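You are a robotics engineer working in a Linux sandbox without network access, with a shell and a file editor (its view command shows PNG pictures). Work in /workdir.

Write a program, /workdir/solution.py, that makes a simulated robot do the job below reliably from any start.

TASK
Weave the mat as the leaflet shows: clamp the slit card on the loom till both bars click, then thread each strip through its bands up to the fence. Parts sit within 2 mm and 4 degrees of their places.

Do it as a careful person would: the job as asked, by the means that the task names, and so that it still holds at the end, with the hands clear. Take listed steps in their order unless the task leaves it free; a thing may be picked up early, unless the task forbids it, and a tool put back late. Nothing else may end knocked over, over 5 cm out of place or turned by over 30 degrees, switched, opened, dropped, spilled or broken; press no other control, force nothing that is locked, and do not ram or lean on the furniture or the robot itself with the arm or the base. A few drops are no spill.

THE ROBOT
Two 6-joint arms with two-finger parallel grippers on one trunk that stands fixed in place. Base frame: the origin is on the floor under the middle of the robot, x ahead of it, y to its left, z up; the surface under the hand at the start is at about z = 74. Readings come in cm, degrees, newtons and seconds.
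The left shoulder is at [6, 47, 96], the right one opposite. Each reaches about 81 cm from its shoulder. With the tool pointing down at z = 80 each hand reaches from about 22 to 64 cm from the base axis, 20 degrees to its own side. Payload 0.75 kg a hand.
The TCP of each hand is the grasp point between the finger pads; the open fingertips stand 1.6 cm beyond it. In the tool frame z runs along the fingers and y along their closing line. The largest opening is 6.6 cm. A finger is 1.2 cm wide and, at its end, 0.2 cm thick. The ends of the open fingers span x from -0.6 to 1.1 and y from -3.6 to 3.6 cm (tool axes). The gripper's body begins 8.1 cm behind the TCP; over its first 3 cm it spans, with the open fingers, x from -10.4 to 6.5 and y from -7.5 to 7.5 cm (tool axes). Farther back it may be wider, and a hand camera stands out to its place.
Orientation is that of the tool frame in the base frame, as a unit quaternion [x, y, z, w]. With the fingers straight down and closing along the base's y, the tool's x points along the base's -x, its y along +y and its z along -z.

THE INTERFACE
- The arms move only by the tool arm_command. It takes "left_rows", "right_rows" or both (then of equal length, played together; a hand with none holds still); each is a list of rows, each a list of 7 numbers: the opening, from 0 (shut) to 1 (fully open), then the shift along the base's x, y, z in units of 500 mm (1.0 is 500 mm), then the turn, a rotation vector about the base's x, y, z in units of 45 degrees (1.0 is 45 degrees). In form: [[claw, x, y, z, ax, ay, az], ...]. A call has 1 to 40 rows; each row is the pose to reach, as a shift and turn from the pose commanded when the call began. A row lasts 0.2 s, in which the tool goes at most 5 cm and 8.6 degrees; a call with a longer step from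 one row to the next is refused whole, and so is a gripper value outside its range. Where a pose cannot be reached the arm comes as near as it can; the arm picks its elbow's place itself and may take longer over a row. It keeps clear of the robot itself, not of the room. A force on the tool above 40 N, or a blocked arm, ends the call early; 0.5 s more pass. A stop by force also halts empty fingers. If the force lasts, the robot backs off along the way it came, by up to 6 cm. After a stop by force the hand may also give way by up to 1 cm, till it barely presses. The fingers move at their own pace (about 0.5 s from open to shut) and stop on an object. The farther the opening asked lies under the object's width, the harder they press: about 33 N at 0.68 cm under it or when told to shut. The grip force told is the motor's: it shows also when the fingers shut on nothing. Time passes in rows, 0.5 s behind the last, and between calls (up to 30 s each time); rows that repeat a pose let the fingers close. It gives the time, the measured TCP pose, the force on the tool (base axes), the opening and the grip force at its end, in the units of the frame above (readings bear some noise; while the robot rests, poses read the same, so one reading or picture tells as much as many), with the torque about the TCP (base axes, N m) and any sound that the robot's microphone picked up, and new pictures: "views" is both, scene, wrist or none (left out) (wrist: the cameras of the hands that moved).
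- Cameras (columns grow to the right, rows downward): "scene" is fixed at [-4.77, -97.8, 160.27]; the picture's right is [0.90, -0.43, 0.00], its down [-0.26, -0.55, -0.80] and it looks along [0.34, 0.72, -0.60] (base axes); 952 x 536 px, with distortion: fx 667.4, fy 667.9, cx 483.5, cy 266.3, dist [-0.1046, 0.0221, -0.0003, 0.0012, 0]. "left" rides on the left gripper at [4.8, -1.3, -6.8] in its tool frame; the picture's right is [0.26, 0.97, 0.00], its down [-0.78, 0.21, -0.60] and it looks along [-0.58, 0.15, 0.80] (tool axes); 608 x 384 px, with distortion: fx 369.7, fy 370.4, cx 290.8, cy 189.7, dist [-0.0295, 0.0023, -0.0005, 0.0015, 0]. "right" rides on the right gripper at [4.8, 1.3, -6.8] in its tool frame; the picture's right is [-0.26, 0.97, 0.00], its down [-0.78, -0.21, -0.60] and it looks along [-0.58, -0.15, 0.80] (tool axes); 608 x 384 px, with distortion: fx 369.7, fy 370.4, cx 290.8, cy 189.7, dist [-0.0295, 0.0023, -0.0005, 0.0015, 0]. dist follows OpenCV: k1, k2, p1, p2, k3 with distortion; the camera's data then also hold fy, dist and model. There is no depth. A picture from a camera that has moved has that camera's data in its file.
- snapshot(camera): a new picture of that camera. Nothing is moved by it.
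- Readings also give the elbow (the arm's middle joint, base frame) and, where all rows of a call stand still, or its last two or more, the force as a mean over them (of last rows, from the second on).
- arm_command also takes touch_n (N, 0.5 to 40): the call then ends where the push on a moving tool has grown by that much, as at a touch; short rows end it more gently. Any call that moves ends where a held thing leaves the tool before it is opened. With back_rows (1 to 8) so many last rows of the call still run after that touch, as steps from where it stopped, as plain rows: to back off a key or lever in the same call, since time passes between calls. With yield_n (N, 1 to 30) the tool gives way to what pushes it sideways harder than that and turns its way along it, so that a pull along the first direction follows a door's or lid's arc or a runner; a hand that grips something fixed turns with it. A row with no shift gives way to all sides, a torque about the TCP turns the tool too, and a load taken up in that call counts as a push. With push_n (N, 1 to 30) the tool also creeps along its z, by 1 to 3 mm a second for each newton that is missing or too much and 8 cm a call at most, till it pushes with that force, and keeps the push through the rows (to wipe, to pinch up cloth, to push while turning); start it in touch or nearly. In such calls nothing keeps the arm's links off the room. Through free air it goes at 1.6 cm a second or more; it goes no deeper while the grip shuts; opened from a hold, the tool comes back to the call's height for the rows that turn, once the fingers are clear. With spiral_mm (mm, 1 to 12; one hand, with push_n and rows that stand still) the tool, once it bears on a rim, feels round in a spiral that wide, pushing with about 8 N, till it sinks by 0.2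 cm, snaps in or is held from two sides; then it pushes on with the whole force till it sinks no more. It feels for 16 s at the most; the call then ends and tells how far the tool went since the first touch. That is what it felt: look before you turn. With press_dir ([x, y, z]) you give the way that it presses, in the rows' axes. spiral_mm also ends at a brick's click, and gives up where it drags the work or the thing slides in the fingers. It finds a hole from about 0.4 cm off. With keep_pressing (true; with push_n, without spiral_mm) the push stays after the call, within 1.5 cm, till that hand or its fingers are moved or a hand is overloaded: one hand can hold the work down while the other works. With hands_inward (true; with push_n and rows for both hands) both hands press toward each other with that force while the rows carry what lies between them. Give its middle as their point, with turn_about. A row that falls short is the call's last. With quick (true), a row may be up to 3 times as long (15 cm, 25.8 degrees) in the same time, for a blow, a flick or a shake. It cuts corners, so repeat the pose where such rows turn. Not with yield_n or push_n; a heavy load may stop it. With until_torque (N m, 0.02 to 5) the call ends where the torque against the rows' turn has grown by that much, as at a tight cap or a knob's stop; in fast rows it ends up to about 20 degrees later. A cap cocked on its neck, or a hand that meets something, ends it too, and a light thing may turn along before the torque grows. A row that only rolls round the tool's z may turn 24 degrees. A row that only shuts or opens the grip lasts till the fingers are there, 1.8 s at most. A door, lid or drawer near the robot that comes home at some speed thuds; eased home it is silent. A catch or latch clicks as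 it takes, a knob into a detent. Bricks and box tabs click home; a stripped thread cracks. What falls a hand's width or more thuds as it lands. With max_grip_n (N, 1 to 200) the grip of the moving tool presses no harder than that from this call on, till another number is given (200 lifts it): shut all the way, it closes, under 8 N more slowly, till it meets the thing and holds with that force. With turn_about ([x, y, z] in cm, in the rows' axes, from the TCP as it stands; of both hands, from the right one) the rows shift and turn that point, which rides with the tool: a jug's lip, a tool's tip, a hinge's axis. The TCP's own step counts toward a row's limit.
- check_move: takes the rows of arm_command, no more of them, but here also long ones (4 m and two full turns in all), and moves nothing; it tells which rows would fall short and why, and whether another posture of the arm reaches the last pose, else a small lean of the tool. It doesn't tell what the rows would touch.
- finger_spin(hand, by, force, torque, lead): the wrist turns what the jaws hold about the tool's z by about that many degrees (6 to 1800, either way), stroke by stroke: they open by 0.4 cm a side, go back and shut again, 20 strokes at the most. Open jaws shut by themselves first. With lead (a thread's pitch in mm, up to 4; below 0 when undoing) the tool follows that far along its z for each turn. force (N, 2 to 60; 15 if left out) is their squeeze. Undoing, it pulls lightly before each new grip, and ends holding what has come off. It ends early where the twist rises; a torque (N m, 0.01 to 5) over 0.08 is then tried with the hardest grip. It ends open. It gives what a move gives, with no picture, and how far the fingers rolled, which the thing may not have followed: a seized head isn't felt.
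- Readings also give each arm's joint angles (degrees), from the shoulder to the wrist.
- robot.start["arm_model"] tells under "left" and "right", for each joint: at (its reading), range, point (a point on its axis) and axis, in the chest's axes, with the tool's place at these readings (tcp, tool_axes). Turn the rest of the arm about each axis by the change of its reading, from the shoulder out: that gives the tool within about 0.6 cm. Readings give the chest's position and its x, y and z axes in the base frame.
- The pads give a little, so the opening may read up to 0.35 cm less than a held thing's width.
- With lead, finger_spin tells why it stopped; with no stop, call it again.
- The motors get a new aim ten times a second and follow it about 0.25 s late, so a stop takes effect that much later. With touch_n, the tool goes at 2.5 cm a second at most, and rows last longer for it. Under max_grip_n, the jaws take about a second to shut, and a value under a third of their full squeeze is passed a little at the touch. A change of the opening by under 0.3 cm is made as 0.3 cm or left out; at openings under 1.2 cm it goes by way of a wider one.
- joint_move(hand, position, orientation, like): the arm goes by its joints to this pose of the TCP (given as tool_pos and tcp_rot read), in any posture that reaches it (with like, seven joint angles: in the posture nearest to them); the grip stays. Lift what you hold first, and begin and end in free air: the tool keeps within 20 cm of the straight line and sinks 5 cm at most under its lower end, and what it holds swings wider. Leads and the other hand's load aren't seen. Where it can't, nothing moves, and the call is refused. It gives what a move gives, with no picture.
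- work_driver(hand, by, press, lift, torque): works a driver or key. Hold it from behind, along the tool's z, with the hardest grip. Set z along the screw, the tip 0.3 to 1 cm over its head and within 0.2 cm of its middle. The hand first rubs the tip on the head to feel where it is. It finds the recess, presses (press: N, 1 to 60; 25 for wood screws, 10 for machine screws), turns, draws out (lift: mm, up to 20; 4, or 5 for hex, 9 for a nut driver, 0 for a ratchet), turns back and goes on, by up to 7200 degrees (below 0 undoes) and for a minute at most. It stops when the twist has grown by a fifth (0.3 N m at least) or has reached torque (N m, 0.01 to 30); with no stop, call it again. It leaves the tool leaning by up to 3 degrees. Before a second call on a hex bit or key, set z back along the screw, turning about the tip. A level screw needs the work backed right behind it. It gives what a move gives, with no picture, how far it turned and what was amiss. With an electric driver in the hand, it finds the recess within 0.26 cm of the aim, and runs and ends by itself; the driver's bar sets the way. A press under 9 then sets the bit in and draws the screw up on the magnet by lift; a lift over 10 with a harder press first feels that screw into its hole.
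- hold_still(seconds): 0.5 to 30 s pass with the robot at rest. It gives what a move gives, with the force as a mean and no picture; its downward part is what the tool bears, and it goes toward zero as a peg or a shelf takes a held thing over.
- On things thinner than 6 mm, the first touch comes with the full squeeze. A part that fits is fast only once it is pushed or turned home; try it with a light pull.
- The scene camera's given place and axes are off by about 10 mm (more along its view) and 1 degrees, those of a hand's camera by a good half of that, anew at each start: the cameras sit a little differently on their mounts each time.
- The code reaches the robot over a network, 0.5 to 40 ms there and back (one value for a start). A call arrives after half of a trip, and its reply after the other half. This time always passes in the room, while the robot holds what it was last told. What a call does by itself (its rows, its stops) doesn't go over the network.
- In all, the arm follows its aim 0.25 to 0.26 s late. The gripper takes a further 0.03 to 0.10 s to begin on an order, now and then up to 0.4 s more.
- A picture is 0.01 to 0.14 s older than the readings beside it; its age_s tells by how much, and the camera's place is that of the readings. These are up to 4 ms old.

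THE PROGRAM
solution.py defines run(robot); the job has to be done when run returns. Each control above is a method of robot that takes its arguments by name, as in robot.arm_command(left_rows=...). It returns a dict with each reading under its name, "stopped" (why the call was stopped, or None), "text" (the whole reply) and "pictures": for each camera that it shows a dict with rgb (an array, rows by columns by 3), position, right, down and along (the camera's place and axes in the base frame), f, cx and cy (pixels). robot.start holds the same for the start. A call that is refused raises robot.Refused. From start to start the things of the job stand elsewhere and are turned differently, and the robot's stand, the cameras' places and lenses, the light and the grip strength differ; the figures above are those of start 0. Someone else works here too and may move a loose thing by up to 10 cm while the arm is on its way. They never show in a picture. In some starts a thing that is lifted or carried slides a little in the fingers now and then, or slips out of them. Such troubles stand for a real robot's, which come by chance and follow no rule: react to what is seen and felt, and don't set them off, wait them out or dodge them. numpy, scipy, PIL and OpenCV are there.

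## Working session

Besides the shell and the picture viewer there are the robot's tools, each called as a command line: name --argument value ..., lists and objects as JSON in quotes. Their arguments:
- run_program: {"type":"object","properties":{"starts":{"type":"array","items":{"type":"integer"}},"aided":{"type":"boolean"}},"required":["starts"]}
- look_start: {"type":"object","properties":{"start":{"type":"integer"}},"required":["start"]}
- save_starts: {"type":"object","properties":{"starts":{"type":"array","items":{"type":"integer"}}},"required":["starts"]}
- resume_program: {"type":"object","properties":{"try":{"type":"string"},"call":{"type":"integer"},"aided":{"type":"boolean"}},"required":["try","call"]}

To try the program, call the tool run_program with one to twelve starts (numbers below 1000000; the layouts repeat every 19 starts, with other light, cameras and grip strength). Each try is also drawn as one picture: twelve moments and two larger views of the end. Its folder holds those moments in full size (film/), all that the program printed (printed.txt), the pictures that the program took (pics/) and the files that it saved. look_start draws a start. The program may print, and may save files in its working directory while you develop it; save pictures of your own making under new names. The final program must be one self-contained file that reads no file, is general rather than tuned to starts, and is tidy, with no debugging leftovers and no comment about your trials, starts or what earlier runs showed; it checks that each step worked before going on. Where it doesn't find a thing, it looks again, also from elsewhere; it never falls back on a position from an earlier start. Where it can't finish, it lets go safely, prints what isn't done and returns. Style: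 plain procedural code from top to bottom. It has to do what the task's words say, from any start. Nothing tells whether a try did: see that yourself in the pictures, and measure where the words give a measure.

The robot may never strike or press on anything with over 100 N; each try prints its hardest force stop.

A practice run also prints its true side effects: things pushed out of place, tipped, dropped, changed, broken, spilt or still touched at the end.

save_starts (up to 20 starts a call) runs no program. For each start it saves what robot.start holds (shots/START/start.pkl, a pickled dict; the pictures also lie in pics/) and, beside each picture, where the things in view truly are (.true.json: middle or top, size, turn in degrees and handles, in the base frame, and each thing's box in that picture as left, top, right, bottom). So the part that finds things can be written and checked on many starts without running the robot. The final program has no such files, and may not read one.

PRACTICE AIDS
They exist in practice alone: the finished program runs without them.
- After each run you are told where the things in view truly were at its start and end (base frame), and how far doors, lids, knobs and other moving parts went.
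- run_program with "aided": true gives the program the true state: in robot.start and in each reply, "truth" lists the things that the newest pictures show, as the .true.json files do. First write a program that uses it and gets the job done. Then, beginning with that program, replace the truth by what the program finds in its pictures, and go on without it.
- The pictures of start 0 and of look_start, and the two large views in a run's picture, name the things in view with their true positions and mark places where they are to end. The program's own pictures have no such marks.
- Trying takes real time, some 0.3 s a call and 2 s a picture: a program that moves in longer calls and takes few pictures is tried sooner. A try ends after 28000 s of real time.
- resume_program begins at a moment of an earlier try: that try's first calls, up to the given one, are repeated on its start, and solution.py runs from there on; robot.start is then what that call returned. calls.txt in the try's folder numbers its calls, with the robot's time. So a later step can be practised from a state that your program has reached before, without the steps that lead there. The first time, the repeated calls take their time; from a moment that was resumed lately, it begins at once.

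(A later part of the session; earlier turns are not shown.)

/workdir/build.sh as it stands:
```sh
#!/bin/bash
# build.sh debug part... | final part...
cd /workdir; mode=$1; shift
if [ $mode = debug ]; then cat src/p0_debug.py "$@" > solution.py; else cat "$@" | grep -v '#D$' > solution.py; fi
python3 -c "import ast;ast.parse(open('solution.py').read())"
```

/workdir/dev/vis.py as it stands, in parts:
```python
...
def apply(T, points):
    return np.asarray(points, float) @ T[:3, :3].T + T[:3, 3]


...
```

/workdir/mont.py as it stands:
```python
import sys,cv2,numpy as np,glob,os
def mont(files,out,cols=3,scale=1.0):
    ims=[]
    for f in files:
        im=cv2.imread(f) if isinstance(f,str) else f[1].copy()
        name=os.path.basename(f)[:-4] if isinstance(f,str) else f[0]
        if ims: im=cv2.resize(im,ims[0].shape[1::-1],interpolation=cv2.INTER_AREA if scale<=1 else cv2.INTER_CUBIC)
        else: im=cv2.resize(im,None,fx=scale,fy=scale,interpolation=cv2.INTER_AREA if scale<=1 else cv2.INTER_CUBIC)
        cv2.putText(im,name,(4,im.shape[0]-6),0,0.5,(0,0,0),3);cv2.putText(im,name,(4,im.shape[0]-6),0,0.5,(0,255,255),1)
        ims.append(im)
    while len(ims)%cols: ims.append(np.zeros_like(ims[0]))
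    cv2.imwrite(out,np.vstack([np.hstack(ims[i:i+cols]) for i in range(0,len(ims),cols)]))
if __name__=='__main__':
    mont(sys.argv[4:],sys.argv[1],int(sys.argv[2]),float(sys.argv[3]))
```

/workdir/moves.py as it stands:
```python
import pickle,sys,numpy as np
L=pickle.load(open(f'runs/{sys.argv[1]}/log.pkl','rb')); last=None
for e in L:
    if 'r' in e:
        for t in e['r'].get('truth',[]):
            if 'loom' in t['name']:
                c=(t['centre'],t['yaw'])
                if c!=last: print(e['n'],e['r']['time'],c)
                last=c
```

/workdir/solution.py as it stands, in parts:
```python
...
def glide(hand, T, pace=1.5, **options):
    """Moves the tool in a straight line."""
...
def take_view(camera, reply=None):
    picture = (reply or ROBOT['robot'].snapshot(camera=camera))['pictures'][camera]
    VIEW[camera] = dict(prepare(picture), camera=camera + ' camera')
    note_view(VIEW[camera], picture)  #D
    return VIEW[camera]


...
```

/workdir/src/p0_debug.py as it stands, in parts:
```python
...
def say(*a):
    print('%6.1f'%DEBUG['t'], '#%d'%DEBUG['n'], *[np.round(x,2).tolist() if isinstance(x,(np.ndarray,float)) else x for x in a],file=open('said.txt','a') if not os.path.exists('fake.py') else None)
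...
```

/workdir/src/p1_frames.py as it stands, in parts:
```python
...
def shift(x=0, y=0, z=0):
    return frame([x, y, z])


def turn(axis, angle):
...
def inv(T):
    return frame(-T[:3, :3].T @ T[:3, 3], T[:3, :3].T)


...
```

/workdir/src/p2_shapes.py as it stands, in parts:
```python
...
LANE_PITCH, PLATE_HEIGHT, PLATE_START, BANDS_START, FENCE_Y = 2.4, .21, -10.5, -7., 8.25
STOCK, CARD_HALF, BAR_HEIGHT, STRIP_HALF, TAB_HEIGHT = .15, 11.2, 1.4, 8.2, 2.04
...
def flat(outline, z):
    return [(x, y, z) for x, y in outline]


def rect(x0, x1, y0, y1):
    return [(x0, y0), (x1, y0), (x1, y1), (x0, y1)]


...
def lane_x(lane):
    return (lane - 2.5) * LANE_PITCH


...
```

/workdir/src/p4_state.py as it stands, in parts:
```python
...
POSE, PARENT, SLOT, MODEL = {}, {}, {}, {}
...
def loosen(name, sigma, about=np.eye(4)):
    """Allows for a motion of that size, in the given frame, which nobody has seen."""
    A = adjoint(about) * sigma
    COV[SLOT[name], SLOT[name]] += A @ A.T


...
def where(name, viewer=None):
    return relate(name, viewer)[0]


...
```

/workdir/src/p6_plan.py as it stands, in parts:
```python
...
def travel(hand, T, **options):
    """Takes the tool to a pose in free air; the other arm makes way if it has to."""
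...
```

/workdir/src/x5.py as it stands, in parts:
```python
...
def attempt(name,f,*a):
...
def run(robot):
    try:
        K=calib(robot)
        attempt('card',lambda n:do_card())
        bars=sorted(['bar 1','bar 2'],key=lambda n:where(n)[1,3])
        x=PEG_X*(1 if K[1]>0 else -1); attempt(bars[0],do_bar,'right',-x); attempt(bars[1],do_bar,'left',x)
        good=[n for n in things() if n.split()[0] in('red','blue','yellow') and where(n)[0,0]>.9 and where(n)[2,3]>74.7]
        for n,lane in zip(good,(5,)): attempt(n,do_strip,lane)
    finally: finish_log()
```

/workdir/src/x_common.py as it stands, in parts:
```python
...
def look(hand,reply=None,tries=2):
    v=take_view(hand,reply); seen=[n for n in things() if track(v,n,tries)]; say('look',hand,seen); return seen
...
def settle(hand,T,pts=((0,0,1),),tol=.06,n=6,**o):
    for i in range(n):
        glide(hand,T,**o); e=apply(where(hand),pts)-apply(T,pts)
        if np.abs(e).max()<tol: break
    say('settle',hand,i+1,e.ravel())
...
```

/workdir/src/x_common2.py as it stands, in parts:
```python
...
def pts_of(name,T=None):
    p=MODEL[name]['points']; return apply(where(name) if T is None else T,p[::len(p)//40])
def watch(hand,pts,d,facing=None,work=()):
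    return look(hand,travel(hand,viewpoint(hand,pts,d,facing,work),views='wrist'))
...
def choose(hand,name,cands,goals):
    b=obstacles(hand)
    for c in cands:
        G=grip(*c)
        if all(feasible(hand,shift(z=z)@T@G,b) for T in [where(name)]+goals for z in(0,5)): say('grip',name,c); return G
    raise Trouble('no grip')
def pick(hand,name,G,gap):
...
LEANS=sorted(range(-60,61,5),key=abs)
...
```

```bash
cd /workdir && tail -32 runs/009_start2/said.txt | cut -c1-140; python3 fits.py 009_start2 | tail -12 | cut -c1-170; N=$(python3 fits.py 009_start2 | wc -l); python3 fits.py 009_start2 "range($N-11,$N-2)" 3 0.9 no
```

```text
 169.9 #132 grip red 1 ([0, -8.2, 0.5], 180, -30)
 177.6 #134 look right ['red 1', 'blue 2']
 179.1 #135 settle right 1 [0.03, -0.0, -0.03]
 185.1 #141 settle right 6 [0.13, 0.08, 0.02]
 185.1 #142 look right ['red 1']
 186.6 #143 gap 0.02 [0.22, -0.0, -0.04, 0.1, 0.88, -0.66]
 188.1 #145 look right ['blue 2']
 188.1 #145 in hand [-0.12, -0.03, -0.12, 0.15, 0.91, -0.65]
 192.3 #147 look left ['loom', 'card', 'red 1', 'yellow 1', 'blue 2', 'bar 2']
 192.3 #147 in hand [-0.18, -0.04, -0.14, -0.42, -0.08, -0.09]
 194.0 #148 settle right 1 [-0.08, 0.08, 0.02, -0.08, 0.08, 0.04]
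 195.8 #150 settle right 2 [0.1, -0.1, 0.08, 0.07, -0.1, 0.05]
 195.8 #151 look left ['loom', 'card', 'red 1', 'bar 2']
 197.4 #152 -6.5 [0.19, -7.04, 0.05, 0.05, -23.44, 0.07] [-7.4, -5.0, 1.8]
 198.8 #153 -5.5 [0.02, -5.61, 0.12, -0.04, -22.01, 0.08] [-7.6, -4.2, 2.5]
 199.9 #154 -4.5 [0.09, -4.66, 0.11, 0.01, -21.06, 0.19] [-8.1, -5.1, 2.2]
 201.1 #156 -3.5 [0.19, -3.64, 0.07, 0.14, -20.04, 0.08] [-8.6, -5.1, 1.8]
 202.2 #157 -2.5 [0.45, -3.18, -0.14, 0.27, -19.57, 0.0] [-8.2, -6.3, 1.9]
 203.6 #158 -1.5 [0.88, -3.04, -0.32, 0.54, -19.44, -0.09] [-9.4, -8.7, 3.4]
 205.1 #160 -0.5 [1.24, -2.9, -0.52, 0.71, -19.28, -0.18] [-11.6, -11.8, 4.3]
 207.4 #161 look left ['loom', 'card']
 209.7 #162 0.5 [1.54, -2.67, -0.57, 0.9, -19.05, -0.21] [-10.4, -13.8, 5.2]
 212.0 #163 1.5 [1.62, -1.25, -0.49, 0.98, -17.64, -0.14] [-11.2, -11.5, 3.6]
 214.2 #165 2.5 [2.17, -1.03, -0.55, 1.38, -17.4, -0.11] [-12.3, -16.1, 5.1]
 217.0 #166 3.5 [2.12, 0.12, -0.55, 1.37, -16.26, -0.1] [-11.4, -15.5, 2.7]
 219.3 #167 4.5 [2.74, 0.65, -0.52, 1.79, -15.72, -0.09] [-12.2, -15.5, 2.9]
 222.1 #169 5.5 [2.83, 1.41, -0.42, 2.01, -14.96, -0.05] [-5.7, -12.8, 3.9]
 225.0 #170 6.5 [3.15, 2.12, -0.42, 2.18, -14.25, 0.01] [-10.2, -16.7, 2.4]
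 228.0 #171 7.5 [3.4, 2.9, -0.45, 2.43, -13.46, 0.02] [-6.5, -14.9, 2.6]
 230.9 #172 8.25 [3.28, 3.71, -0.5, 2.35, -12.66, -0.03] [-9.4, -16.9, 1.8]
 235.6 #177 look left []
 235.6 #177 red 1 [8.82, -4.43, -0.05, -1.66, -0.25, -3.27]
39 #134 right camera red1:0.84/448 red2:0.80/110! blue2:0.87/499
40 #142 right camera red1:0.87/361 blue2:1.00/100!
41 #145 right camera red1:0.44/199! blue2:0.95/593
42 #147 left camera loom:0.85/1115 card:0.90/1069 red1:0.73/291 yellow1:0.92/226 blue2:0.82/134 bar2:0.92/361
43 #151 left camera loom:0.91/1064 card:0.89/1048 red1:0.80/322 yellow1:1.00/80! blue2:0.62/100! bar2:0.91/356
44 #155 left camera 
45 #159 left camera 
46 #161 left camera loom:0.75/660 card:0.94/1341
47 #164 left camera 
48 #168 left camera 
49 #173 left camera 
50 #177 left camera loom:0.06/51! card:0.16/224!
```

View /workdir/my/a.png

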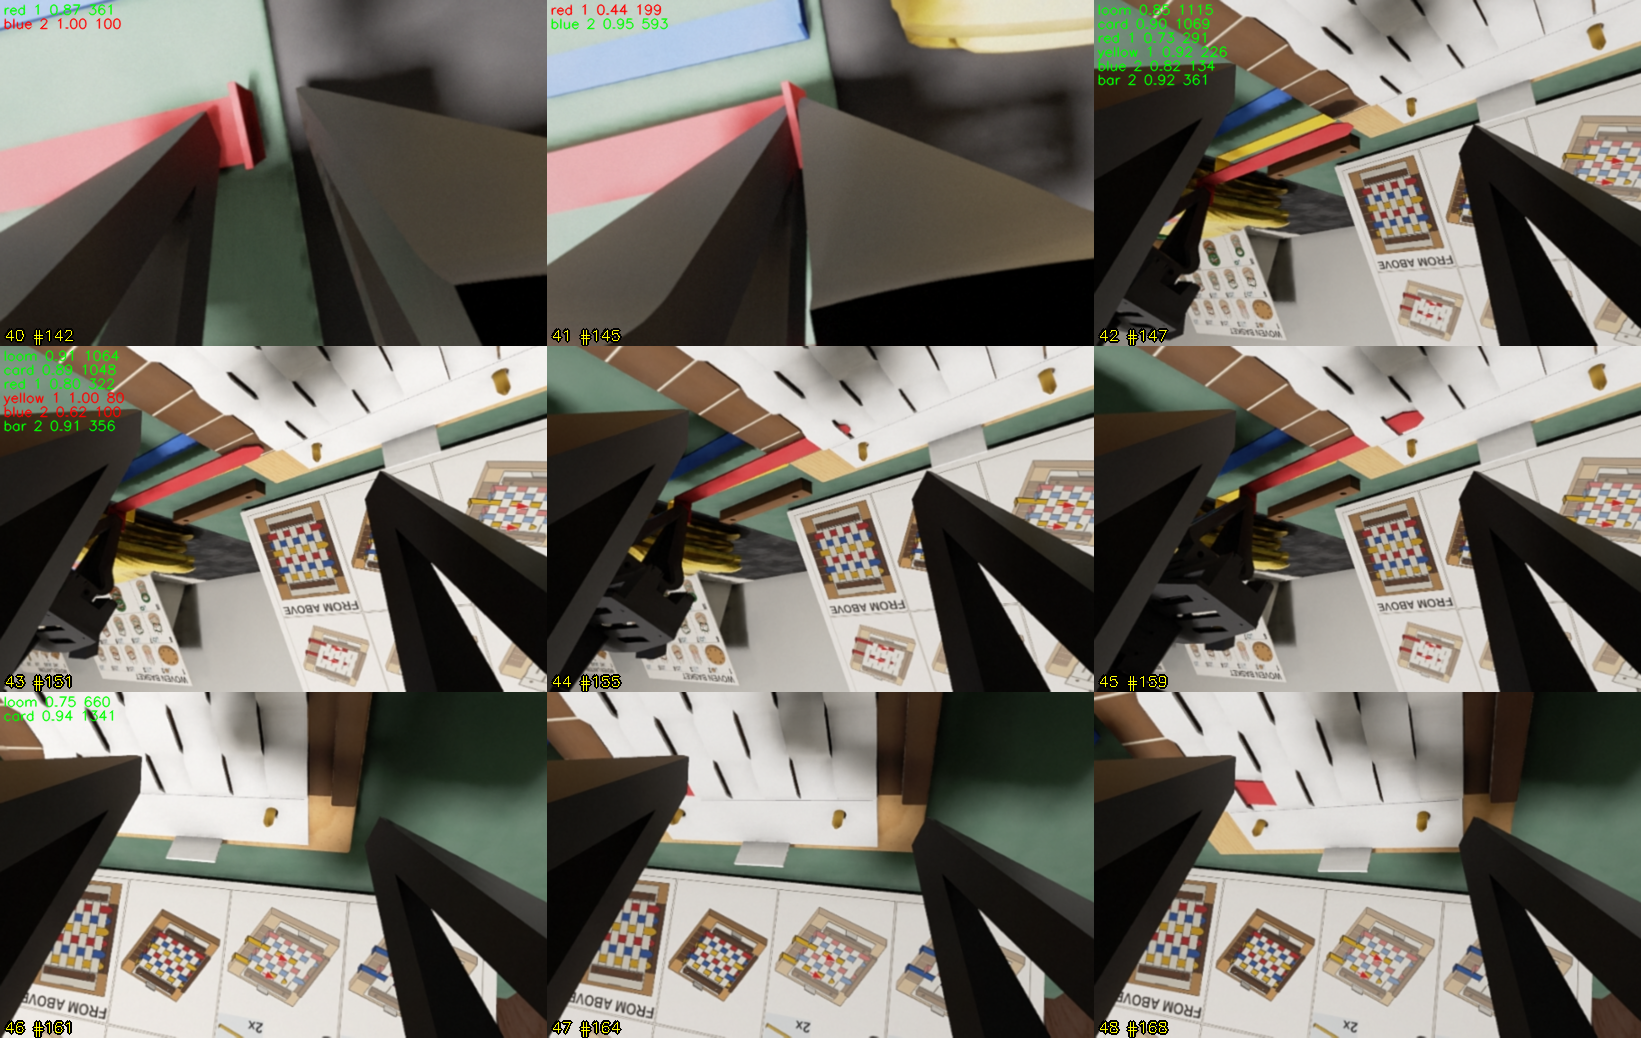

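```bash
cd /workdir
python3 - <<'EOF'
s=open('/workdir/src/x5.py').read()
s=s.replace("for n,lane in zip(good,(5,)): attempt(n,do_strip,lane)","attempt(good[0],probe)")
s+='''
def probe(name):
    hand='right'; L=lambda lane,y,z=0,t=0,x=0:where('loom')@shift(lane_x(lane)+x,y,PLATE_HEIGHT+z)@turn('x',(z-t)/16.4)@shift(0,-STRIP_HALF)
    watch(hand,pts_of(name),20)
    G=choose(hand,name,[([0,-STRIP_HALF,.5],y,l) for l in LEANS if abs(l)>=10 for y in(0,180)],[L(4,-8),L(4,FENCE_Y)]); pick(hand,name,G,2.)
    look(hand); W=lambda *a:L(*a)@inv(POSE[name])
    travel(hand,W(2,-7.8,1.5,1.5)); watch('left',apply(L(2,-7),flat(rect(-1.5,3.5,3,18)+rect(-1,1,7,9),0)),16,facing=[1,-.6,-.9],work=[W(2,-8),W(2,0),W(2,8.5),W(3,8.5)])
    for z,t,x in[(0,0,0),(-.1,-.1,0),(-.25,-.25,0),(-.15,0,0),(-.3,.1,0),(-.5,.3,0),(0,.25,0),(.12,.12,0),(.15,0,0),(-.15,0,.4),(-.15,0,-.4)]:
        for lane in(2,3):
            pts=apply(POSE[name],[(0,8,0),(0,-8,0)]); loosen(name,[.02,.02,.02,.005,.005,.01],shift(0,-8.2,.5))
            glide(hand,W(lane,-8.5,.4,.4,x)); look('left'); settle(hand,W(lane,-8.5,.3,.3,x),pts,.12,3); glide(hand,W(lane,-8,z,t,x),free=False); out=[]; zs=[]
            for y in np.arange(-7.5,8,1.):
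                glide(hand,W(lane,y,z,t,x),.7,free=False); p=apply(where(name,'loom'),(0,8.2,0)); out.append(int(10*(y-p[1]))); zs.append(int(100*(p[2]-PLATE_HEIGHT)))
                if y-p[1]>1.: take_view('left'); break
            say('PROBE',lane,z,t,x,'JAM %.1f'%p[1] if y-p[1]>1 else 'ok',*out,'|',*zs)
            glide(hand,W(lane,-8.5),1.5,free=False)
'''
open('/workdir/src/x7.py','w').write(s)
EOF
./build.sh debug src/p[1-6]*.py src/x_common.py src/x_common2.py src/x7.py; export OPENBLAS_NUM_THREADS=1; for s in 7 12 17 10; do python3 fake.py $s blind | grep -E "grip|TROUBLE|PROBE|Error" | head -5 | cut -c1-200; done
```

```text
  34.4 #15 grip card ([-11.2, 0, 0.5], -90, 0)
  74.0 #48 grip bar 2 ([0, 0, np.float64(0.3)], 90, 25, 0)
 141.0 #103 grip bar 1 ([0, 2, np.float64(0.3)], -90, 20, 0)
 203.9 #155 grip red 1 ([0, -8.2, 0.5], 180, -10)
 251.1 #193 PROBE 2 0 0 0 ok -1 -1 -1 -1 -1 -1 -1 -1 -1 -1 -1 -1 -1 -2 -2 -2 | 10 10 13 15 17 20 22 25 27 30 33 36 39 42 45 49
  34.2 #15 grip card ([-11.2, 0, 0.5], -90, 0)
  73.8 #48 grip bar 2 ([0, 0, np.float64(0.36972459419812653)], 90, 25, -5)
 132.5 #92 grip bar 1 ([0, 2, np.float64(0.3)], -90, 10, 0)
 203.2 #150 grip red 1 ([0, -8.2, 0.5], 180, -10)
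 250.0 #188 PROBE 2 0 0 0 ok -1 -1 -1 -1 -1 -1 -1 -1 -1 -1 -1 -1 -1 -2 -2 -2 | 8 9 11 13 15 17 19 21 24 26 29 31 34 37 40 43
  35.6 #15 grip card ([-11.2, 0, 0.5], -90, 0)
  77.8 #48 grip bar 2 ([0, -2, np.float64(0.3)], 90, 0, 0)
 144.9 #104 grip bar 1 ([0, 2, np.float64(0.3)], -90, 0, 0)
 203.0 #154 grip red 1 ([0, -8.2, 0.5], 0, -10)
 244.4 #192 PROBE 2 0 0 0 ok -1 -1 -1 -1 -1 -1 -1 -1 -1 -1 -1 -1 -2 -2 -2 -2 | 7 9 10 11 12 14 15 17 19 21 23 25 27 29 31 34
  35.0 #15 grip card ([-11.2, 0, 0.5], -90, 5)
  77.8 #48 grip bar 2 ([0, -3.5, np.float64(0.3)], 90, 10, 0)
 143.5 #98 grip bar 1 ([0, 3.5, np.float64(0.3)], -90, 25, 0)
 212.2 #154 grip red 1 ([0, -8.2, 0.5], 0, -10)
 253.2 #192 PROBE 2 0 0 0 ok -1 -1 -1 -1 -1 -1 -1 -1 -1 -1 -1 -1 -1 -1 -1 -1 | 8 8 9 10 12 13 15 16 18 20 21 23 25 28 30 32
```

run_program --starts '[7,12,17,10]' --aided true

```text
start 7: the program ran to its end; ended at 749 s after 602 calls; force stops 0; side effects: wv strip0 is still touched; picture: runs/010_start7/film.png
truly, at the start (base frame, cm): slit card middle [45.5, 24.6, 75.9], turned -88.0 degrees; red card strip middle [46.4, -17.6, 75.9], turned -88.0 degrees; blue card strip middle [32.0, -17.6, 75.9], turned -90.0 degrees; yellow card strip middle [56.0, -17.6, 75.9], turned -92.0 degrees; red card strip middle [36.8, -17.6, 75.9], turned -88.0 degrees; blue card strip middle [28.3, -11.6, 75.9], turned -87.0 degrees; yellow card strip middle [41.6, -17.6, 75.9], turned -92.0 degrees; clamp bar middle [61.0, 24.6, 75.6], turned -93.0 degrees; clamp bar middle [61.0, -17.4, 75.6], turned -87.0 degrees; weaving loom middle [45.5, 3.1, 76.9], turned -90.0 degrees; yellow painting t-shirt middle [58.2, -37.5, 79.2], its own corners (two of the hem, then the upper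 outer ends) [[69.2, -35.0, 79.5], [68.9, -42.5, 78.9], [61.0, -44.2, 79.1], [61.2, -31.2, 79.2]], the middle of its top edge [69.3, -37.3, 79.1], 28% lying open; folded yellow t-shirt middle [59.0, -38.4, 77.1], turned -89.0 degrees; folded yellow t-shirt middle [60.0, -38.0, 75.0], turned -91.0 degrees; weaving board middle [56.5, 3.6, 74.4], turned -90.0 degrees; white wavy ring middle [54.0, -56.8, 74.5], turned -38.0 degrees
truly, at the end (base frame, cm): slit card middle [45.5, 3.7, 78.7], turned -90.0 degrees; red card strip middle [46.7, -13.0, 78.9], turned -90.0 degrees; blue card strip middle [32.0, -17.5, 75.9], turned -90.0 degrees; yellow card strip middle [56.0, -17.6, 75.9], turned -92.0 degrees; red card strip middle [36.8, -17.6, 75.9], turned -88.0 degrees; blue card strip middle [28.3, -11.5, 75.9], turned -87.0 degrees; yellow card strip middle [41.6, -17.6, 75.9], turned -92.0 degrees; clamp bar middle [54.1, 3.7, 78.6], turned -90.0 degrees; clamp bar middle [36.9, 3.8, 78.6], turned -90.0 degrees; weaving loom middle [45.5, 3.3, 76.9], turned -90.0 degrees; weaving board middle [56.5, 3.6, 74.4], turned -90.0 degrees; yellow painting t-shirt middle [58.2, -37.5, 79.2], its own corners (two of the hem, then the upper outer ends) [[69.2, -35.0, 79.5], [68.9, -42.5, 78.9], [61.0, -44.2, 79.1], [61.2, -31.2, 79.2]], the middle of its top edge [69.3, -37.3, 79.1], 28% lying open; folded yellow t-shirt middle [59.0, -38.4, 77.1], turned -89.0 degrees; folded yellow t-shirt middle [60.0, -38.0, 75.0], turned -91.0 degrees; mat leaflet middle [74.9, 3.6, 88.2], turned -90.0 degrees; white wavy ring middle [54.0, -56.8, 74.5], turned -38.0 degrees

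start 12: the program crashed; ended at 117 s after 78 calls; force stops 0; side effects: none; picture: runs/010_start12/film.png
truly, at the start (base frame, cm): slit card middle [45.5, 19.6, 75.9], turned -88.0 degrees; red card strip middle [46.4, -22.6, 75.9], turned -88.0 degrees; blue card strip middle [29.8, -28.6, 75.9], turned -85.0 degrees; yellow card strip middle [56.0, -22.6, 75.9], turned -92.0 degrees; red card strip middle [35.3, -28.0, 75.9], turned 87.0 degrees; blue card strip middle [51.2, -22.6, 75.9], turned -90.0 degrees; yellow card strip middle [41.6, -22.6, 75.9], turned -92.0 degrees; clamp bar middle [61.0, 19.6, 75.6], turned -93.0 degrees; clamp bar middle [61.0, -22.4, 75.6], turned -87.0 degrees; weaving loom middle [45.5, -1.9, 76.9], turned -90.0 degrees; weaving board middle [56.5, -1.4, 74.4], turned -90.0 degrees; yellow painting t-shirt middle [58.2, -42.5, 79.2], its own corners (two of the hem, then the upper outer ends) [[69.2, -40.0, 79.5], [68.9, -47.5, 78.9], [61.0, -49.2, 79.1], [61.2, -36.2, 79.2]], the middle of its top edge [69.3, -42.3, 79.1], 28% lying open; folded yellow t-shirt middle [59.0, -43.4, 77.1], turned -89.0 degrees; mat leaflet middle [74.9, -1.4, 88.2], turned -90.0 degrees
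truly, at the end (base frame, cm): slit card middle [45.6, -1.5, 78.7], turned -90.0 degrees; red card strip middle [46.4, -22.6, 75.9], turned -88.0 degrees; blue card strip middle [29.8, -28.6, 75.9], turned -85.0 degrees; yellow card strip middle [56.0, -22.6, 75.9], turned -92.0 degrees; red card strip middle [35.3, -28.0, 75.9], turned 87.0 degrees; blue card strip middle [51.2, -22.6, 75.9], turned -90.0 degrees; yellow card strip middle [41.6, -22.6, 75.9], turned -92.0 degrees; clamp bar middle [61.0, 19.6, 75.6], turned -93.0 degrees; clamp bar middle [54.1, -1.4, 78.7], turned -90.0 degrees; weaving board middle [56.5, -1.4, 74.4], turned -90.0 degrees; weaving loom middle [45.5, -1.9, 76.9], turned -90.0 degrees; mat leaflet middle [74.9, -1.4, 88.2], turned -90.0 degrees; yellow painting t-shirt middle [58.2, -42.5, 79.2], its own corners (two of the hem, then the upper outer ends) [[69.2, -40.0, 79.5], [68.9, -47.5, 78.9], [61.0, -49.2, 79.1], [61.2, -36.2, 79.2]], the middle of its top edge [69.3, -42.3, 79.1], 28% lying open; folded yellow t-shirt middle [60.0, -43.0, 75.0], turned -91.0 degrees; folded yellow t-shirt middle [59.0, -43.4, 77.1], turned -89.0 degrees
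Traceback (most recent call last):
  File "solution.py", line 937, in attempt
    try: refresh(name); return f(name,*a)
                               ~^^^^^^^^^
  File "solution.py", line 909, in do_bar
    lower(hand,name,g,[(0,-5,0),(0,5,0)],r); tilt(name); release(hand,name,2.6); tilt(name); press(hand,name); tilt(name)
    ~~~~~^^^^^^^^^^^^^^^^^^^^^^^^^^^^^^^^^^
  File "solution.py", line 870, in lower
    glide(hand,where('loom')@shift(z=z)@goal@inv(POSE[name]),free=z>1.2); say(z,show(inv(goal)@where(name,'loom')),FORCE[hand])
    ~~~~~^^^^^^^^^^^^^^^^^^^^^^^^^^^^^^^^^^^^^^^^^^^^^^^^^^^^^^^^^^^^^^^
  File "solution.py", line 608, in glide
    raise Trouble(f'the {hand} arm does not reach')
<run_path>.Trouble: the right arm does not reach

During handling of the above exception, another exception occurred:

Traceback (most recent call last):
  File "solution.py", line 949, in run
    x=PEG_X*(1 if K[1]>0 else -1); attempt(bars[0],do_bar,'right',-x); attempt(bars[1],do_bar,'left',x)
                                   ~~~~~~~^^^^^^^^^^^^^^^^^^^^^^^^^^^
  File "solution.py", line 943, in attempt
    if where(h)[2,3]<85: glide(h,shift(z=4)@where(h))
                         ~~~~~^^^^^^^^^^^^^^^^^^^^^^^
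  File "solution.py", line 608, in glide
    raise Trouble(f'the {hand} arm does not reach')
<run_path>.Trouble: the right arm does not reach

start 17: the program ran to its end; ended at 796 s after 642 calls; force stops 0; side effects: wv strip0 is still touched; picture: runs/010_start17/film.png
truly, at the start (base frame, cm): slit card middle [40.5, 14.6, 75.9], turned -88.0 degrees; red card strip middle [41.4, -27.6, 75.9], turned -88.0 degrees; blue card strip middle [27.0, -27.6, 75.9], turned -90.0 degrees; yellow card strip middle [51.0, -27.6, 75.9], turned -92.0 degrees; red card strip middle [31.8, -27.6, 75.9], turned -88.0 degrees; blue card strip middle [46.2, -27.6, 75.9], turned -90.0 degrees; yellow card strip middle [36.6, -27.6, 75.9], turned -92.0 degrees; clamp bar middle [56.0, 14.6, 75.6], turned -93.0 degrees; clamp bar middle [56.0, -27.4, 75.6], turned -87.0 degrees; weaving loom middle [40.5, -6.9, 76.9], turned -90.0 degrees; weaving board middle [51.5, -6.4, 74.4], turned -90.0 degrees; mat leaflet middle [69.9, -6.4, 88.2], turned -90.0 degrees; yellow painting t-shirt middle [53.2, -47.5, 79.2], its own corners (two of the hem, then the upper outer ends) [[64.2, -45.0, 79.5], [63.9, -52.5, 78.9], [56.0, -54.2, 79.1], [56.2, -41.2, 79.2]], the middle of its top edge [64.3, -47.3, 79.1], 28% lying open; folded yellow t-shirt middle [54.0, -48.4, 77.1], turned -89.0 degrees; folded yellow t-shirt middle [55.0, -48.0, 75.0], turned -91.0 degrees
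truly, at the end (base frame, cm): slit card middle [40.5, -6.4, 78.7], turned -90.0 degrees; red card strip middle [41.7, -22.8, 78.9], turned -90.0 degrees; blue card strip middle [27.0, -27.5, 75.9], turned -90.0 degrees; yellow card strip middle [51.0, -27.6, 75.9], turned -92.0 degrees; red card strip middle [31.8, -27.5, 75.9], turned -88.0 degrees; blue card strip middle [46.2, -27.5, 75.9], turned -90.0 degrees; yellow card strip middle [36.6, -27.5, 75.9], turned -92.0 degrees; clamp bar middle [31.9, -6.3, 78.6], turned -90.0 degrees; clamp bar middle [49.1, -6.3, 78.6], turned -90.0 degrees; weaving loom middle [40.5, -6.8, 76.9], turned -90.0 degrees; yellow painting t-shirt middle [53.2, -47.5, 79.2], its own corners (two of the hem, then the upper outer ends) [[64.2, -45.0, 79.5], [63.9, -52.5, 78.9], [56.0, -54.2, 79.1], [56.2, -41.2, 79.2]], the middle of its top edge [64.3, -47.3, 79.1], 28% lying open; folded yellow t-shirt middle [54.0, -48.4, 77.1], turned -89.0 degrees; folded yellow t-shirt middle [55.0, -48.0, 75.0], turned -91.0 degrees; weaving board middle [51.5, -6.4, 74.4], turned -90.0 degrees; mat leaflet middle [69.9, -6.4, 88.2], turned -90.0 degrees; white wavy ring middle [49.0, -66.8, 74.5], turned -38.0 degrees

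start 10: the program ran to its end; ended at 558 s after 471 calls; force stops 0; side effects: wv strip0 is still touched; picture: runs/010_start10/film.png
truly, at the start (base frame, cm): slit card middle [45.5, 14.6, 75.9], turned -88.0 degrees; red card strip middle [46.4, -27.6, 75.9], turned -88.0 degrees; blue card strip middle [32.0, -27.6, 75.9], turned -90.0 degrees; yellow card strip middle [56.0, -27.6, 75.9], turned -92.0 degrees; red card strip middle [36.8, -31.8, 75.9], turned -89.0 degrees; blue card strip middle [51.2, -27.6, 75.9], turned -90.0 degrees; yellow card strip middle [41.6, -27.6, 75.9], turned -92.0 degrees; clamp bar middle [61.0, 14.6, 75.6], turned -93.0 degrees; clamp bar middle [61.0, -27.4, 75.6], turned -87.0 degrees; weaving loom middle [45.5, -6.9, 76.9], turned -90.0 degrees; weaving board middle [56.5, -6.4, 74.4], turned -90.0 degrees; yellow painting t-shirt middle [58.2, -47.5, 79.2], its own corners (two of the hem, then the upper outer ends) [[69.2, -45.0, 79.5], [68.9, -52.5, 78.9], [61.0, -54.2, 79.1], [61.2, -41.2, 79.2]], the middle of its top edge [69.3, -47.3, 79.1], 28% lying open; folded yellow t-shirt middle [59.0, -48.4, 77.1], turned -89.0 degrees; folded yellow t-shirt middle [60.0, -48.0, 75.0], turned -91.0 degrees
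truly, at the end (base frame, cm): slit card middle [45.6, -6.0, 78.7], turned -90.0 degrees; red card strip middle [46.9, -22.9, 79.0], turned -92.0 degrees; blue card strip middle [32.0, -27.5, 75.9], turned -90.0 degrees; yellow card strip middle [56.0, -27.5, 75.9], turned -92.0 degrees; red card strip middle [36.8, -31.7, 75.9], turned -89.0 degrees; blue card strip middle [51.2, -27.5, 75.9], turned -90.0 degrees; yellow card strip middle [41.6, -27.5, 75.9], turned -92.0 degrees; clamp bar middle [37.0, -6.0, 78.6], turned -90.0 degrees; clamp bar middle [54.2, -6.0, 78.6], turned -90.0 degrees; weaving loom middle [45.6, -6.5, 76.9], turned -90.0 degrees; yellow painting t-shirt middle [58.2, -47.5, 79.2], its own corners (two of the hem, then the upper outer ends) [[69.2, -45.0, 79.5], [68.9, -52.5, 78.9], [61.0, -54.2, 79.1], [61.2, -41.2, 79.2]], the middle of its top edge [69.3, -47.3, 79.1], 28% lying open; folded yellow t-shirt middle [59.0, -48.4, 77.1], turned -89.0 degrees; folded yellow t-shirt middle [60.0, -48.0, 75.0], turned -91.0 degrees; weaving board middle [56.5, -6.3, 74.4], turned -90.0 degrees; mat leaflet middle [74.9, -6.3, 88.2], turned -90.0 degrees; white wavy ring middle [54.0, -66.8, 74.5], turned -38.0 degrees
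```

```bash
cd /workdir && for s in 7 17 10; do echo == $s; python3 moves.py 010_start$s | head -8; grep -E "PROBE|TROUBLE|heard" runs/010_start$s/said.txt | sed 's/PROBE//' | cut -c8-150; done
```

```text
== 7
0 0.0 ([45.5, 3.1, 76.9], -90.0)
450 566.3 ([45.5, 3.2, 76.9], -90.0)
578 716.9 ([45.5, 3.3, 76.9], -90.0)
581 723.0 ([45.5, 3.2, 76.9], -90.0)
595 737.9 ([45.5, 3.3, 76.9], -90.0)
#91 TEXT heard: snap
#145 TEXT heard: snap
#187  2 0 0 0 ok 0 0 0 0 0 0 0 0 0 -1 0 0 0 0 0 0 | 4 7 10 11 1 7 13 11 16 16 13 15 16 10 14 10
#208  3 0 0 0 ok 0 0 0 0 0 0 0 0 0 0 0 0 0 0 0 0 | 0 6 4 7 6 10 9 12 12 6 10 8 5 3 15 11
#229  2 -0.1 -0.1 0 ok 0 0 0 0 0 0 0 0 0 0 0 -1 0 0 0 0 | -4 -3 -8 1 0 3 8 9 9 3 1 2 13 11 8 0
#251  3 -0.1 -0.1 0 ok 0 0 0 0 0 0 0 0 0 0 0 0 0 0 0 0 | -7 -4 0 -6 1 0 -4 2 -2 -2 -3 1 -2 -2 2 0
#272  2 -0.25 -0.25 0 ok 0 0 0 0 0 0 0 0 0 0 0 0 0 0 0 -1 | -17 -12 -13 -12 -9 -8 -8 -7 -8 -7 -5 -7 -6 -5 -5 -6
#294  3 -0.25 -0.25 0 ok 0 0 0 0 0 0 0 0 0 0 0 0 0 0 0 0 | -7 -9 -7 -9 -8 -7 -8 -7 -3 -2 -2 -3 -9 -3 -4 -4
#315  2 -0.15 0 0 ok 0 0 -1 0 0 -1 -1 -1 -2 0 0 -1 -1 0 0 -1 | -14 -7 -8 -12 -10 -10 -13 -9 1 -2 -4 2 0 -1 -1 -7
#337  3 -0.15 0 0 ok 0 0 0 0 0 0 0 0 0 -1 -1 -1 -1 0 -1 0 | -15 -11 -4 -11 -15 -6 -2 -6 -8 -10 0 -4 -2 -1 -4 -6
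#358  2 -0.3 0.1 0 ok -1 0 0 0 0 0 0 0 0 0 0 1 0 2 3 2 | -14 -12 -15 -20 -24 -31 -24 -21 -23 -17 -24 -13 -17 -21 -28 -32
#379  3 -0.3 0.1 0 ok 0 0 0 0 0 0 0 0 0 0 0 2 3 3 1 2 | -22 -15 -23 -23 -22 -22 -31 -25 -17 -20 -27 -26 -33 -33 -26 -34
#400  2 -0.5 0.3 0 ok 0 0 0 1 0 4 0 0 2 4 5 4 5 6 5 7 | -34 -36 -40 -46 -40 -51 -44 -36 -47 -55 -79 -70 -77 -79 -86 -84
#411  3 -0.5 0.3 0 JAM -5.0 1 0 1 4 14 | -37 -32 -38 -48 -91
#432  2 0 0.25 0 ok 0 0 0 0 0 0 1 0 1 3 6 7 7 9 7 8 | -2 -5 0 3 7 5 1 0 9 -8 -32 -36 -42 -49 -48 -39
#451  3 0 0.25 0 JAM 3.4 0 0 0 0 0 1 0 3 7 6 4 8 10 | 1 19 13 10 4 12 7 -4 -20 -31 -18 -39 -43
#472  2 0.12 0.12 0 ok 0 0 0 0 0 0 0 0 0 1 3 4 5 5 4 5 | 11 14 8 5 12 12 13 11 7 8 0 0 -3 -13 -12 -18
#494  3 0.12 0.12 0 ok 0 0 0 -1 0 0 0 1 0 1 2 2 3 1 3 4 | 12 14 11 9 9 8 11 13 6 6 0 5 -8 -9 -16 -20
#515  2 0.15 0 0 ok 0 0 0 0 0 0 0 0 0 0 1 1 1 0 0 0 | 7 12 5 15 13 11 14 5 9 16 14 12 14 10 7 4
#536  3 0.15 0 0 ok 0 1 0 1 1 0 0 0 0 1 1 0 -1 0 0 3 | 13 18 14 19 23 18 8 8 15 9 11 6 10 5 14 7
#547  2 -0.15 0 0.4 JAM -4.9 0 2 0 4 14 | -15 -30 -16 -37 -65
#559  3 -0.15 0 0.4 JAM -6.3 0 0 8 18 | -6 -8 -26 -67
#580  2 -0.15 0 -0.4 ok 0 0 1 0 2 1 1 1 1 1 1 3 3 2 3 3 | -9 -11 -5 4 -4 -1 -4 -9 -5 -4 -4 -7 -14 -3 -14 -21
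#601  3 -0.15 0 -0.4 ok 0 0 0 0 1 1 0 1 0 2 1 4 4 4 4 4 | -5 -3 0 -1 1 0 -8 0 -4 -10 -12 -13 -8 -15 -16 -16
== 17
0 0.0 ([40.5, -6.9, 76.9], -90.0)
427 539.5 ([40.5, -6.8, 76.9], -90.0)
599 743.8 ([40.6, -6.8, 76.9], -90.0)
617 765.1 ([40.5, -6.8, 76.9], -90.0)
#96 TEXT heard: snap
#144 TEXT heard: snap
#187  2 0 0 0 ok 0 0 0 -1 0 -1 0 0 0 -1 0 0 -1 0 0 0 | 14 9 14 10 11 14 15 18 12 10 9 13 16 16 21 22
#209  3 0 0 0 ok 0 0 0 0 0 0 -1 -1 0 1 2 0 0 0 0 0 | 2 5 10 7 14 14 10 14 12 10 16 10 14 14 16 14
#231  2 -0.1 -0.1 0 ok 0 0 0 0 0 0 0 0 1 0 0 0 0 0 0 0 | -6 4 3 0 5 -1 2 3 0 7 7 3 3 9 15 13
#253  3 -0.1 -0.1 0 ok 0 1 0 1 0 0 0 -1 0 0 -1 0 0 0 0 -1 | 9 -1 3 9 6 7 14 10 13 8 8 12 13 14 11 6
#275  2 -0.25 -0.25 0 ok 0 0 0 0 0 0 -2 0 0 0 1 1 1 2 0 0 | -27 -15 -17 -11 -12 -10 -11 -10 -4 -3 -5 -4 -5 -7 -7 -4
#296  3 -0.25 -0.25 0 ok 0 0 0 0 0 2 0 0 0 0 -1 0 -1 -2 -1 0 | -15 -16 -14 -14 -8 -14 -4 -7 -3 0 -10 -11 -10 0 2 0
#318  2 -0.15 0 0 ok 0 1 1 0 1 0 0 1 1 1 0 1 0 2 0 1 | -13 -17 -20 -25 -15 -20 -10 -11 -6 -12 -9 -6 -10 -21 -19 -12
#341  3 -0.15 0 0 ok 0 0 0 0 0 0 0 0 0 0 0 0 -1 0 0 0 | -14 -20 -15 -12 -9 -7 -9 -10 -4 -6 -8 -7 -13 -11 -17 -13
#362  2 -0.3 0.1 0 ok 0 0 0 0 0 0 -1 0 0 -1 0 1 0 0 0 1 | -26 -25 -28 -28 -29 -34 -24 -22 -27 -21 -23 -27 -21 -23 -23 -29
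#383  3 -0.3 0.1 0 ok 0 0 0 1 0 0 0 -1 0 0 1 1 2 1 1 2 | -30 -23 -20 -29 -25 -26 -21 -26 -23 -20 -25 -30 -37 -38 -35 -30
#404  2 -0.5 0.3 0 ok 0 0 0 0 0 0 0 3 5 8 8 4 5 7 8 5 | -25 -41 -39 -37 -43 -48 -55 -53 -65 -67 -81 -68 -66 -71 -82 -77
#427  3 -0.5 0.3 0 ok -1 -1 0 0 0 5 4 6 8 8 5 6 7 6 7 9 | -44 -46 -46 -48 -51 -57 -64 -70 -77 -79 -76 -70 -77 -82 -84 -89
#448  2 0 0.25 0 ok 0 0 0 0 0 0 0 0 2 3 5 4 2 3 3 5 | 1 10 9 11 5 1 -6 -3 -7 -2 -14 -10 -15 -17 -19 -18
#470  3 0 0.25 0 ok -1 0 -1 -1 -1 0 0 0 3 2 4 2 4 3 4 2 | 10 5 -1 -3 5 11 0 1 -6 -10 -18 -16 -19 -22 -24 -19
#491  2 0.12 0.12 0 ok 0 -1 0 5 -1 -2 -1 0 -1 -1 0 -1 -1 -1 0 0 | 7 12 14 -1 12 1 8 3 6 6 10 12 14 11 9 8
#513  3 0.12 0.12 0 ok 0 5 0 0 0 0 0 0 -1 0 -2 -1 -1 0 -1 -1 | 19 3 9 11 8 9 11 6 7 2 5 10 4 6 5 0
#535  2 0.15 0 0 ok -1 -2 -1 0 2 0 0 0 0 0 0 0 0 0 0 1 | 23 14 6 3 4 15 6 8 10 13 14 11 13 9 11 15
#556  3 0.15 0 0 ok -1 5 0 0 0 0 0 0 0 0 1 0 0 0 0 0 | 13 -2 11 16 5 8 6 5 9 9 19 19 18 14 20 17
#578  2 -0.15 0 0.4 ok 0 0 0 0 7 0 0 0 0 0 -1 -1 0 0 0 0 | -11 -5 -18 -11 -41 -17 -19 -19 -19 -24 -19 -13 -15 -19 -18 -19
#599  3 -0.15 0 0.4 ok -1 0 0 0 0 0 0 0 0 -1 -1 -1 -1 0 0 0 | -9 -14 -9 -12 -10 -5 -13 -18 -14 -18 -12 -14 -13 -7 -16 -8
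#620  2 -0.15 0 -0.4 ok 0 0 0 0 0 0 0 0 0 0 0 0 0 0 0 0 | -4 -7 -15 -23 -17 -13 -16 -16 -7 -14 -12 -11 -3 -8 -15 -8
#641  3 -0.15 0 -0.4 ok 0 0 0 0 0 0 0 0 0 0 0 0 1 0 1 0 | -11 -16 -3 -11 -5 -11 -15 -13 -13 -8 -3 -9 -10 -11 -7 -9
== 10
0 0.0 ([45.5, -6.9, 76.9], -90.0)
284 345.8 ([45.5, -6.8, 76.9], -90.0)
334 403.4 ([45.5, -6.7, 76.9], -90.0)
336 404.8 ([45.5, -6.6, 76.9], -90.0)
414 491.9 ([45.6, -6.6, 76.9], -90.0)
469 556.2 ([45.6, -6.5, 76.9], -90.0)
#94 TEXT heard: snap
#114 TROUBLE the left arm was stopped: stopped in row 6 (left hand): the held thing left the tool; the commanded pose is now the measured one
#178 TEXT heard: snap
#218  2 0 0 0 JAM -4.9 0 3 0 4 14 | -19 -80 -10 -70 -37
#234  3 0 0 0 JAM -2.2 0 4 1 9 5 0 8 17 | 0 -73 -22 -51 -41 4 -35 -41
#247  2 -0.1 -0.1 0 JAM -5.0 1 3 -1 4 14 | -25 -90 -5 -74 -44
#257  3 -0.1 -0.1 0 JAM -5.5 1 4 1 10 | -20 -83 -16 -47
#276  2 -0.25 -0.25 0 JAM 1.3 1 4 3 4 2 5 2 6 3 9 11 | -23 -93 -29 -100 -25 -99 -16 -77 -33 -70 -50
#285  3 -0.25 -0.25 0 JAM -6.9 0 4 14 | -14 -101 -60
#302  2 -0.15 0 0 JAM 1.4 1 3 2 4 3 6 5 7 8 7 11 | -17 -90 -14 -93 -28 -94 -37 -80 -83 -55 -62
#313  3 -0.15 0 0 JAM -6.9 2 4 14 | -21 -97 -43
#324  2 -0.3 0.1 0 JAM -4.9 3 4 1 5 13 | -33 -116 -23 -115 -62
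#335  3 -0.3 0.1 0 JAM -6.8 4 4 13 | -106 -26 -122
#346  2 -0.5 0.3 0 JAM -4.8 2 4 1 5 12 | -45 -144 -45 -136 -88
#357  3 -0.5 0.3 0 JAM -6.8 2 4 12 | -48 -136 -76
#368  2 0 0.25 0 JAM -4.7 1 4 2 4 12 | -11 -97 -7 -75 -27
#379  3 0 0.25 0 JAM -6.7 1 3 12 | -7 -94 -36
#391  2 0.12 0.12 0 JAM -4.7 0 4 1 4 11 | 4 -88 7 -76 -21
#401  3 0.12 0.12 0 JAM -6.7 2 4 12 | 11 -65 -24
#412  2 0.15 0 0 JAM -4.7 1 5 0 6 11 | 5 -75 18 -61 -39
#423  3 0.15 0 0 JAM -6.7 1 4 11 | 5 -81 -18
#435  2 -0.15 0 0.4 JAM -5.8 1 2 5 12 | -8 -100 -20 -127
#444  3 -0.15 0 0.4 JAM -6.7 1 4 12 | -8 -99 -29
#461  2 -0.15 0 -0.4 JAM 0.4 2 3 1 5 4 6 2 7 3 11 | -27 -120 -12 -107 -30 -102 -9 -98 -39 -76
#470  3 -0.15 0 -0.4 JAM -6.7 2 4 12 | -14 -96 -39
```

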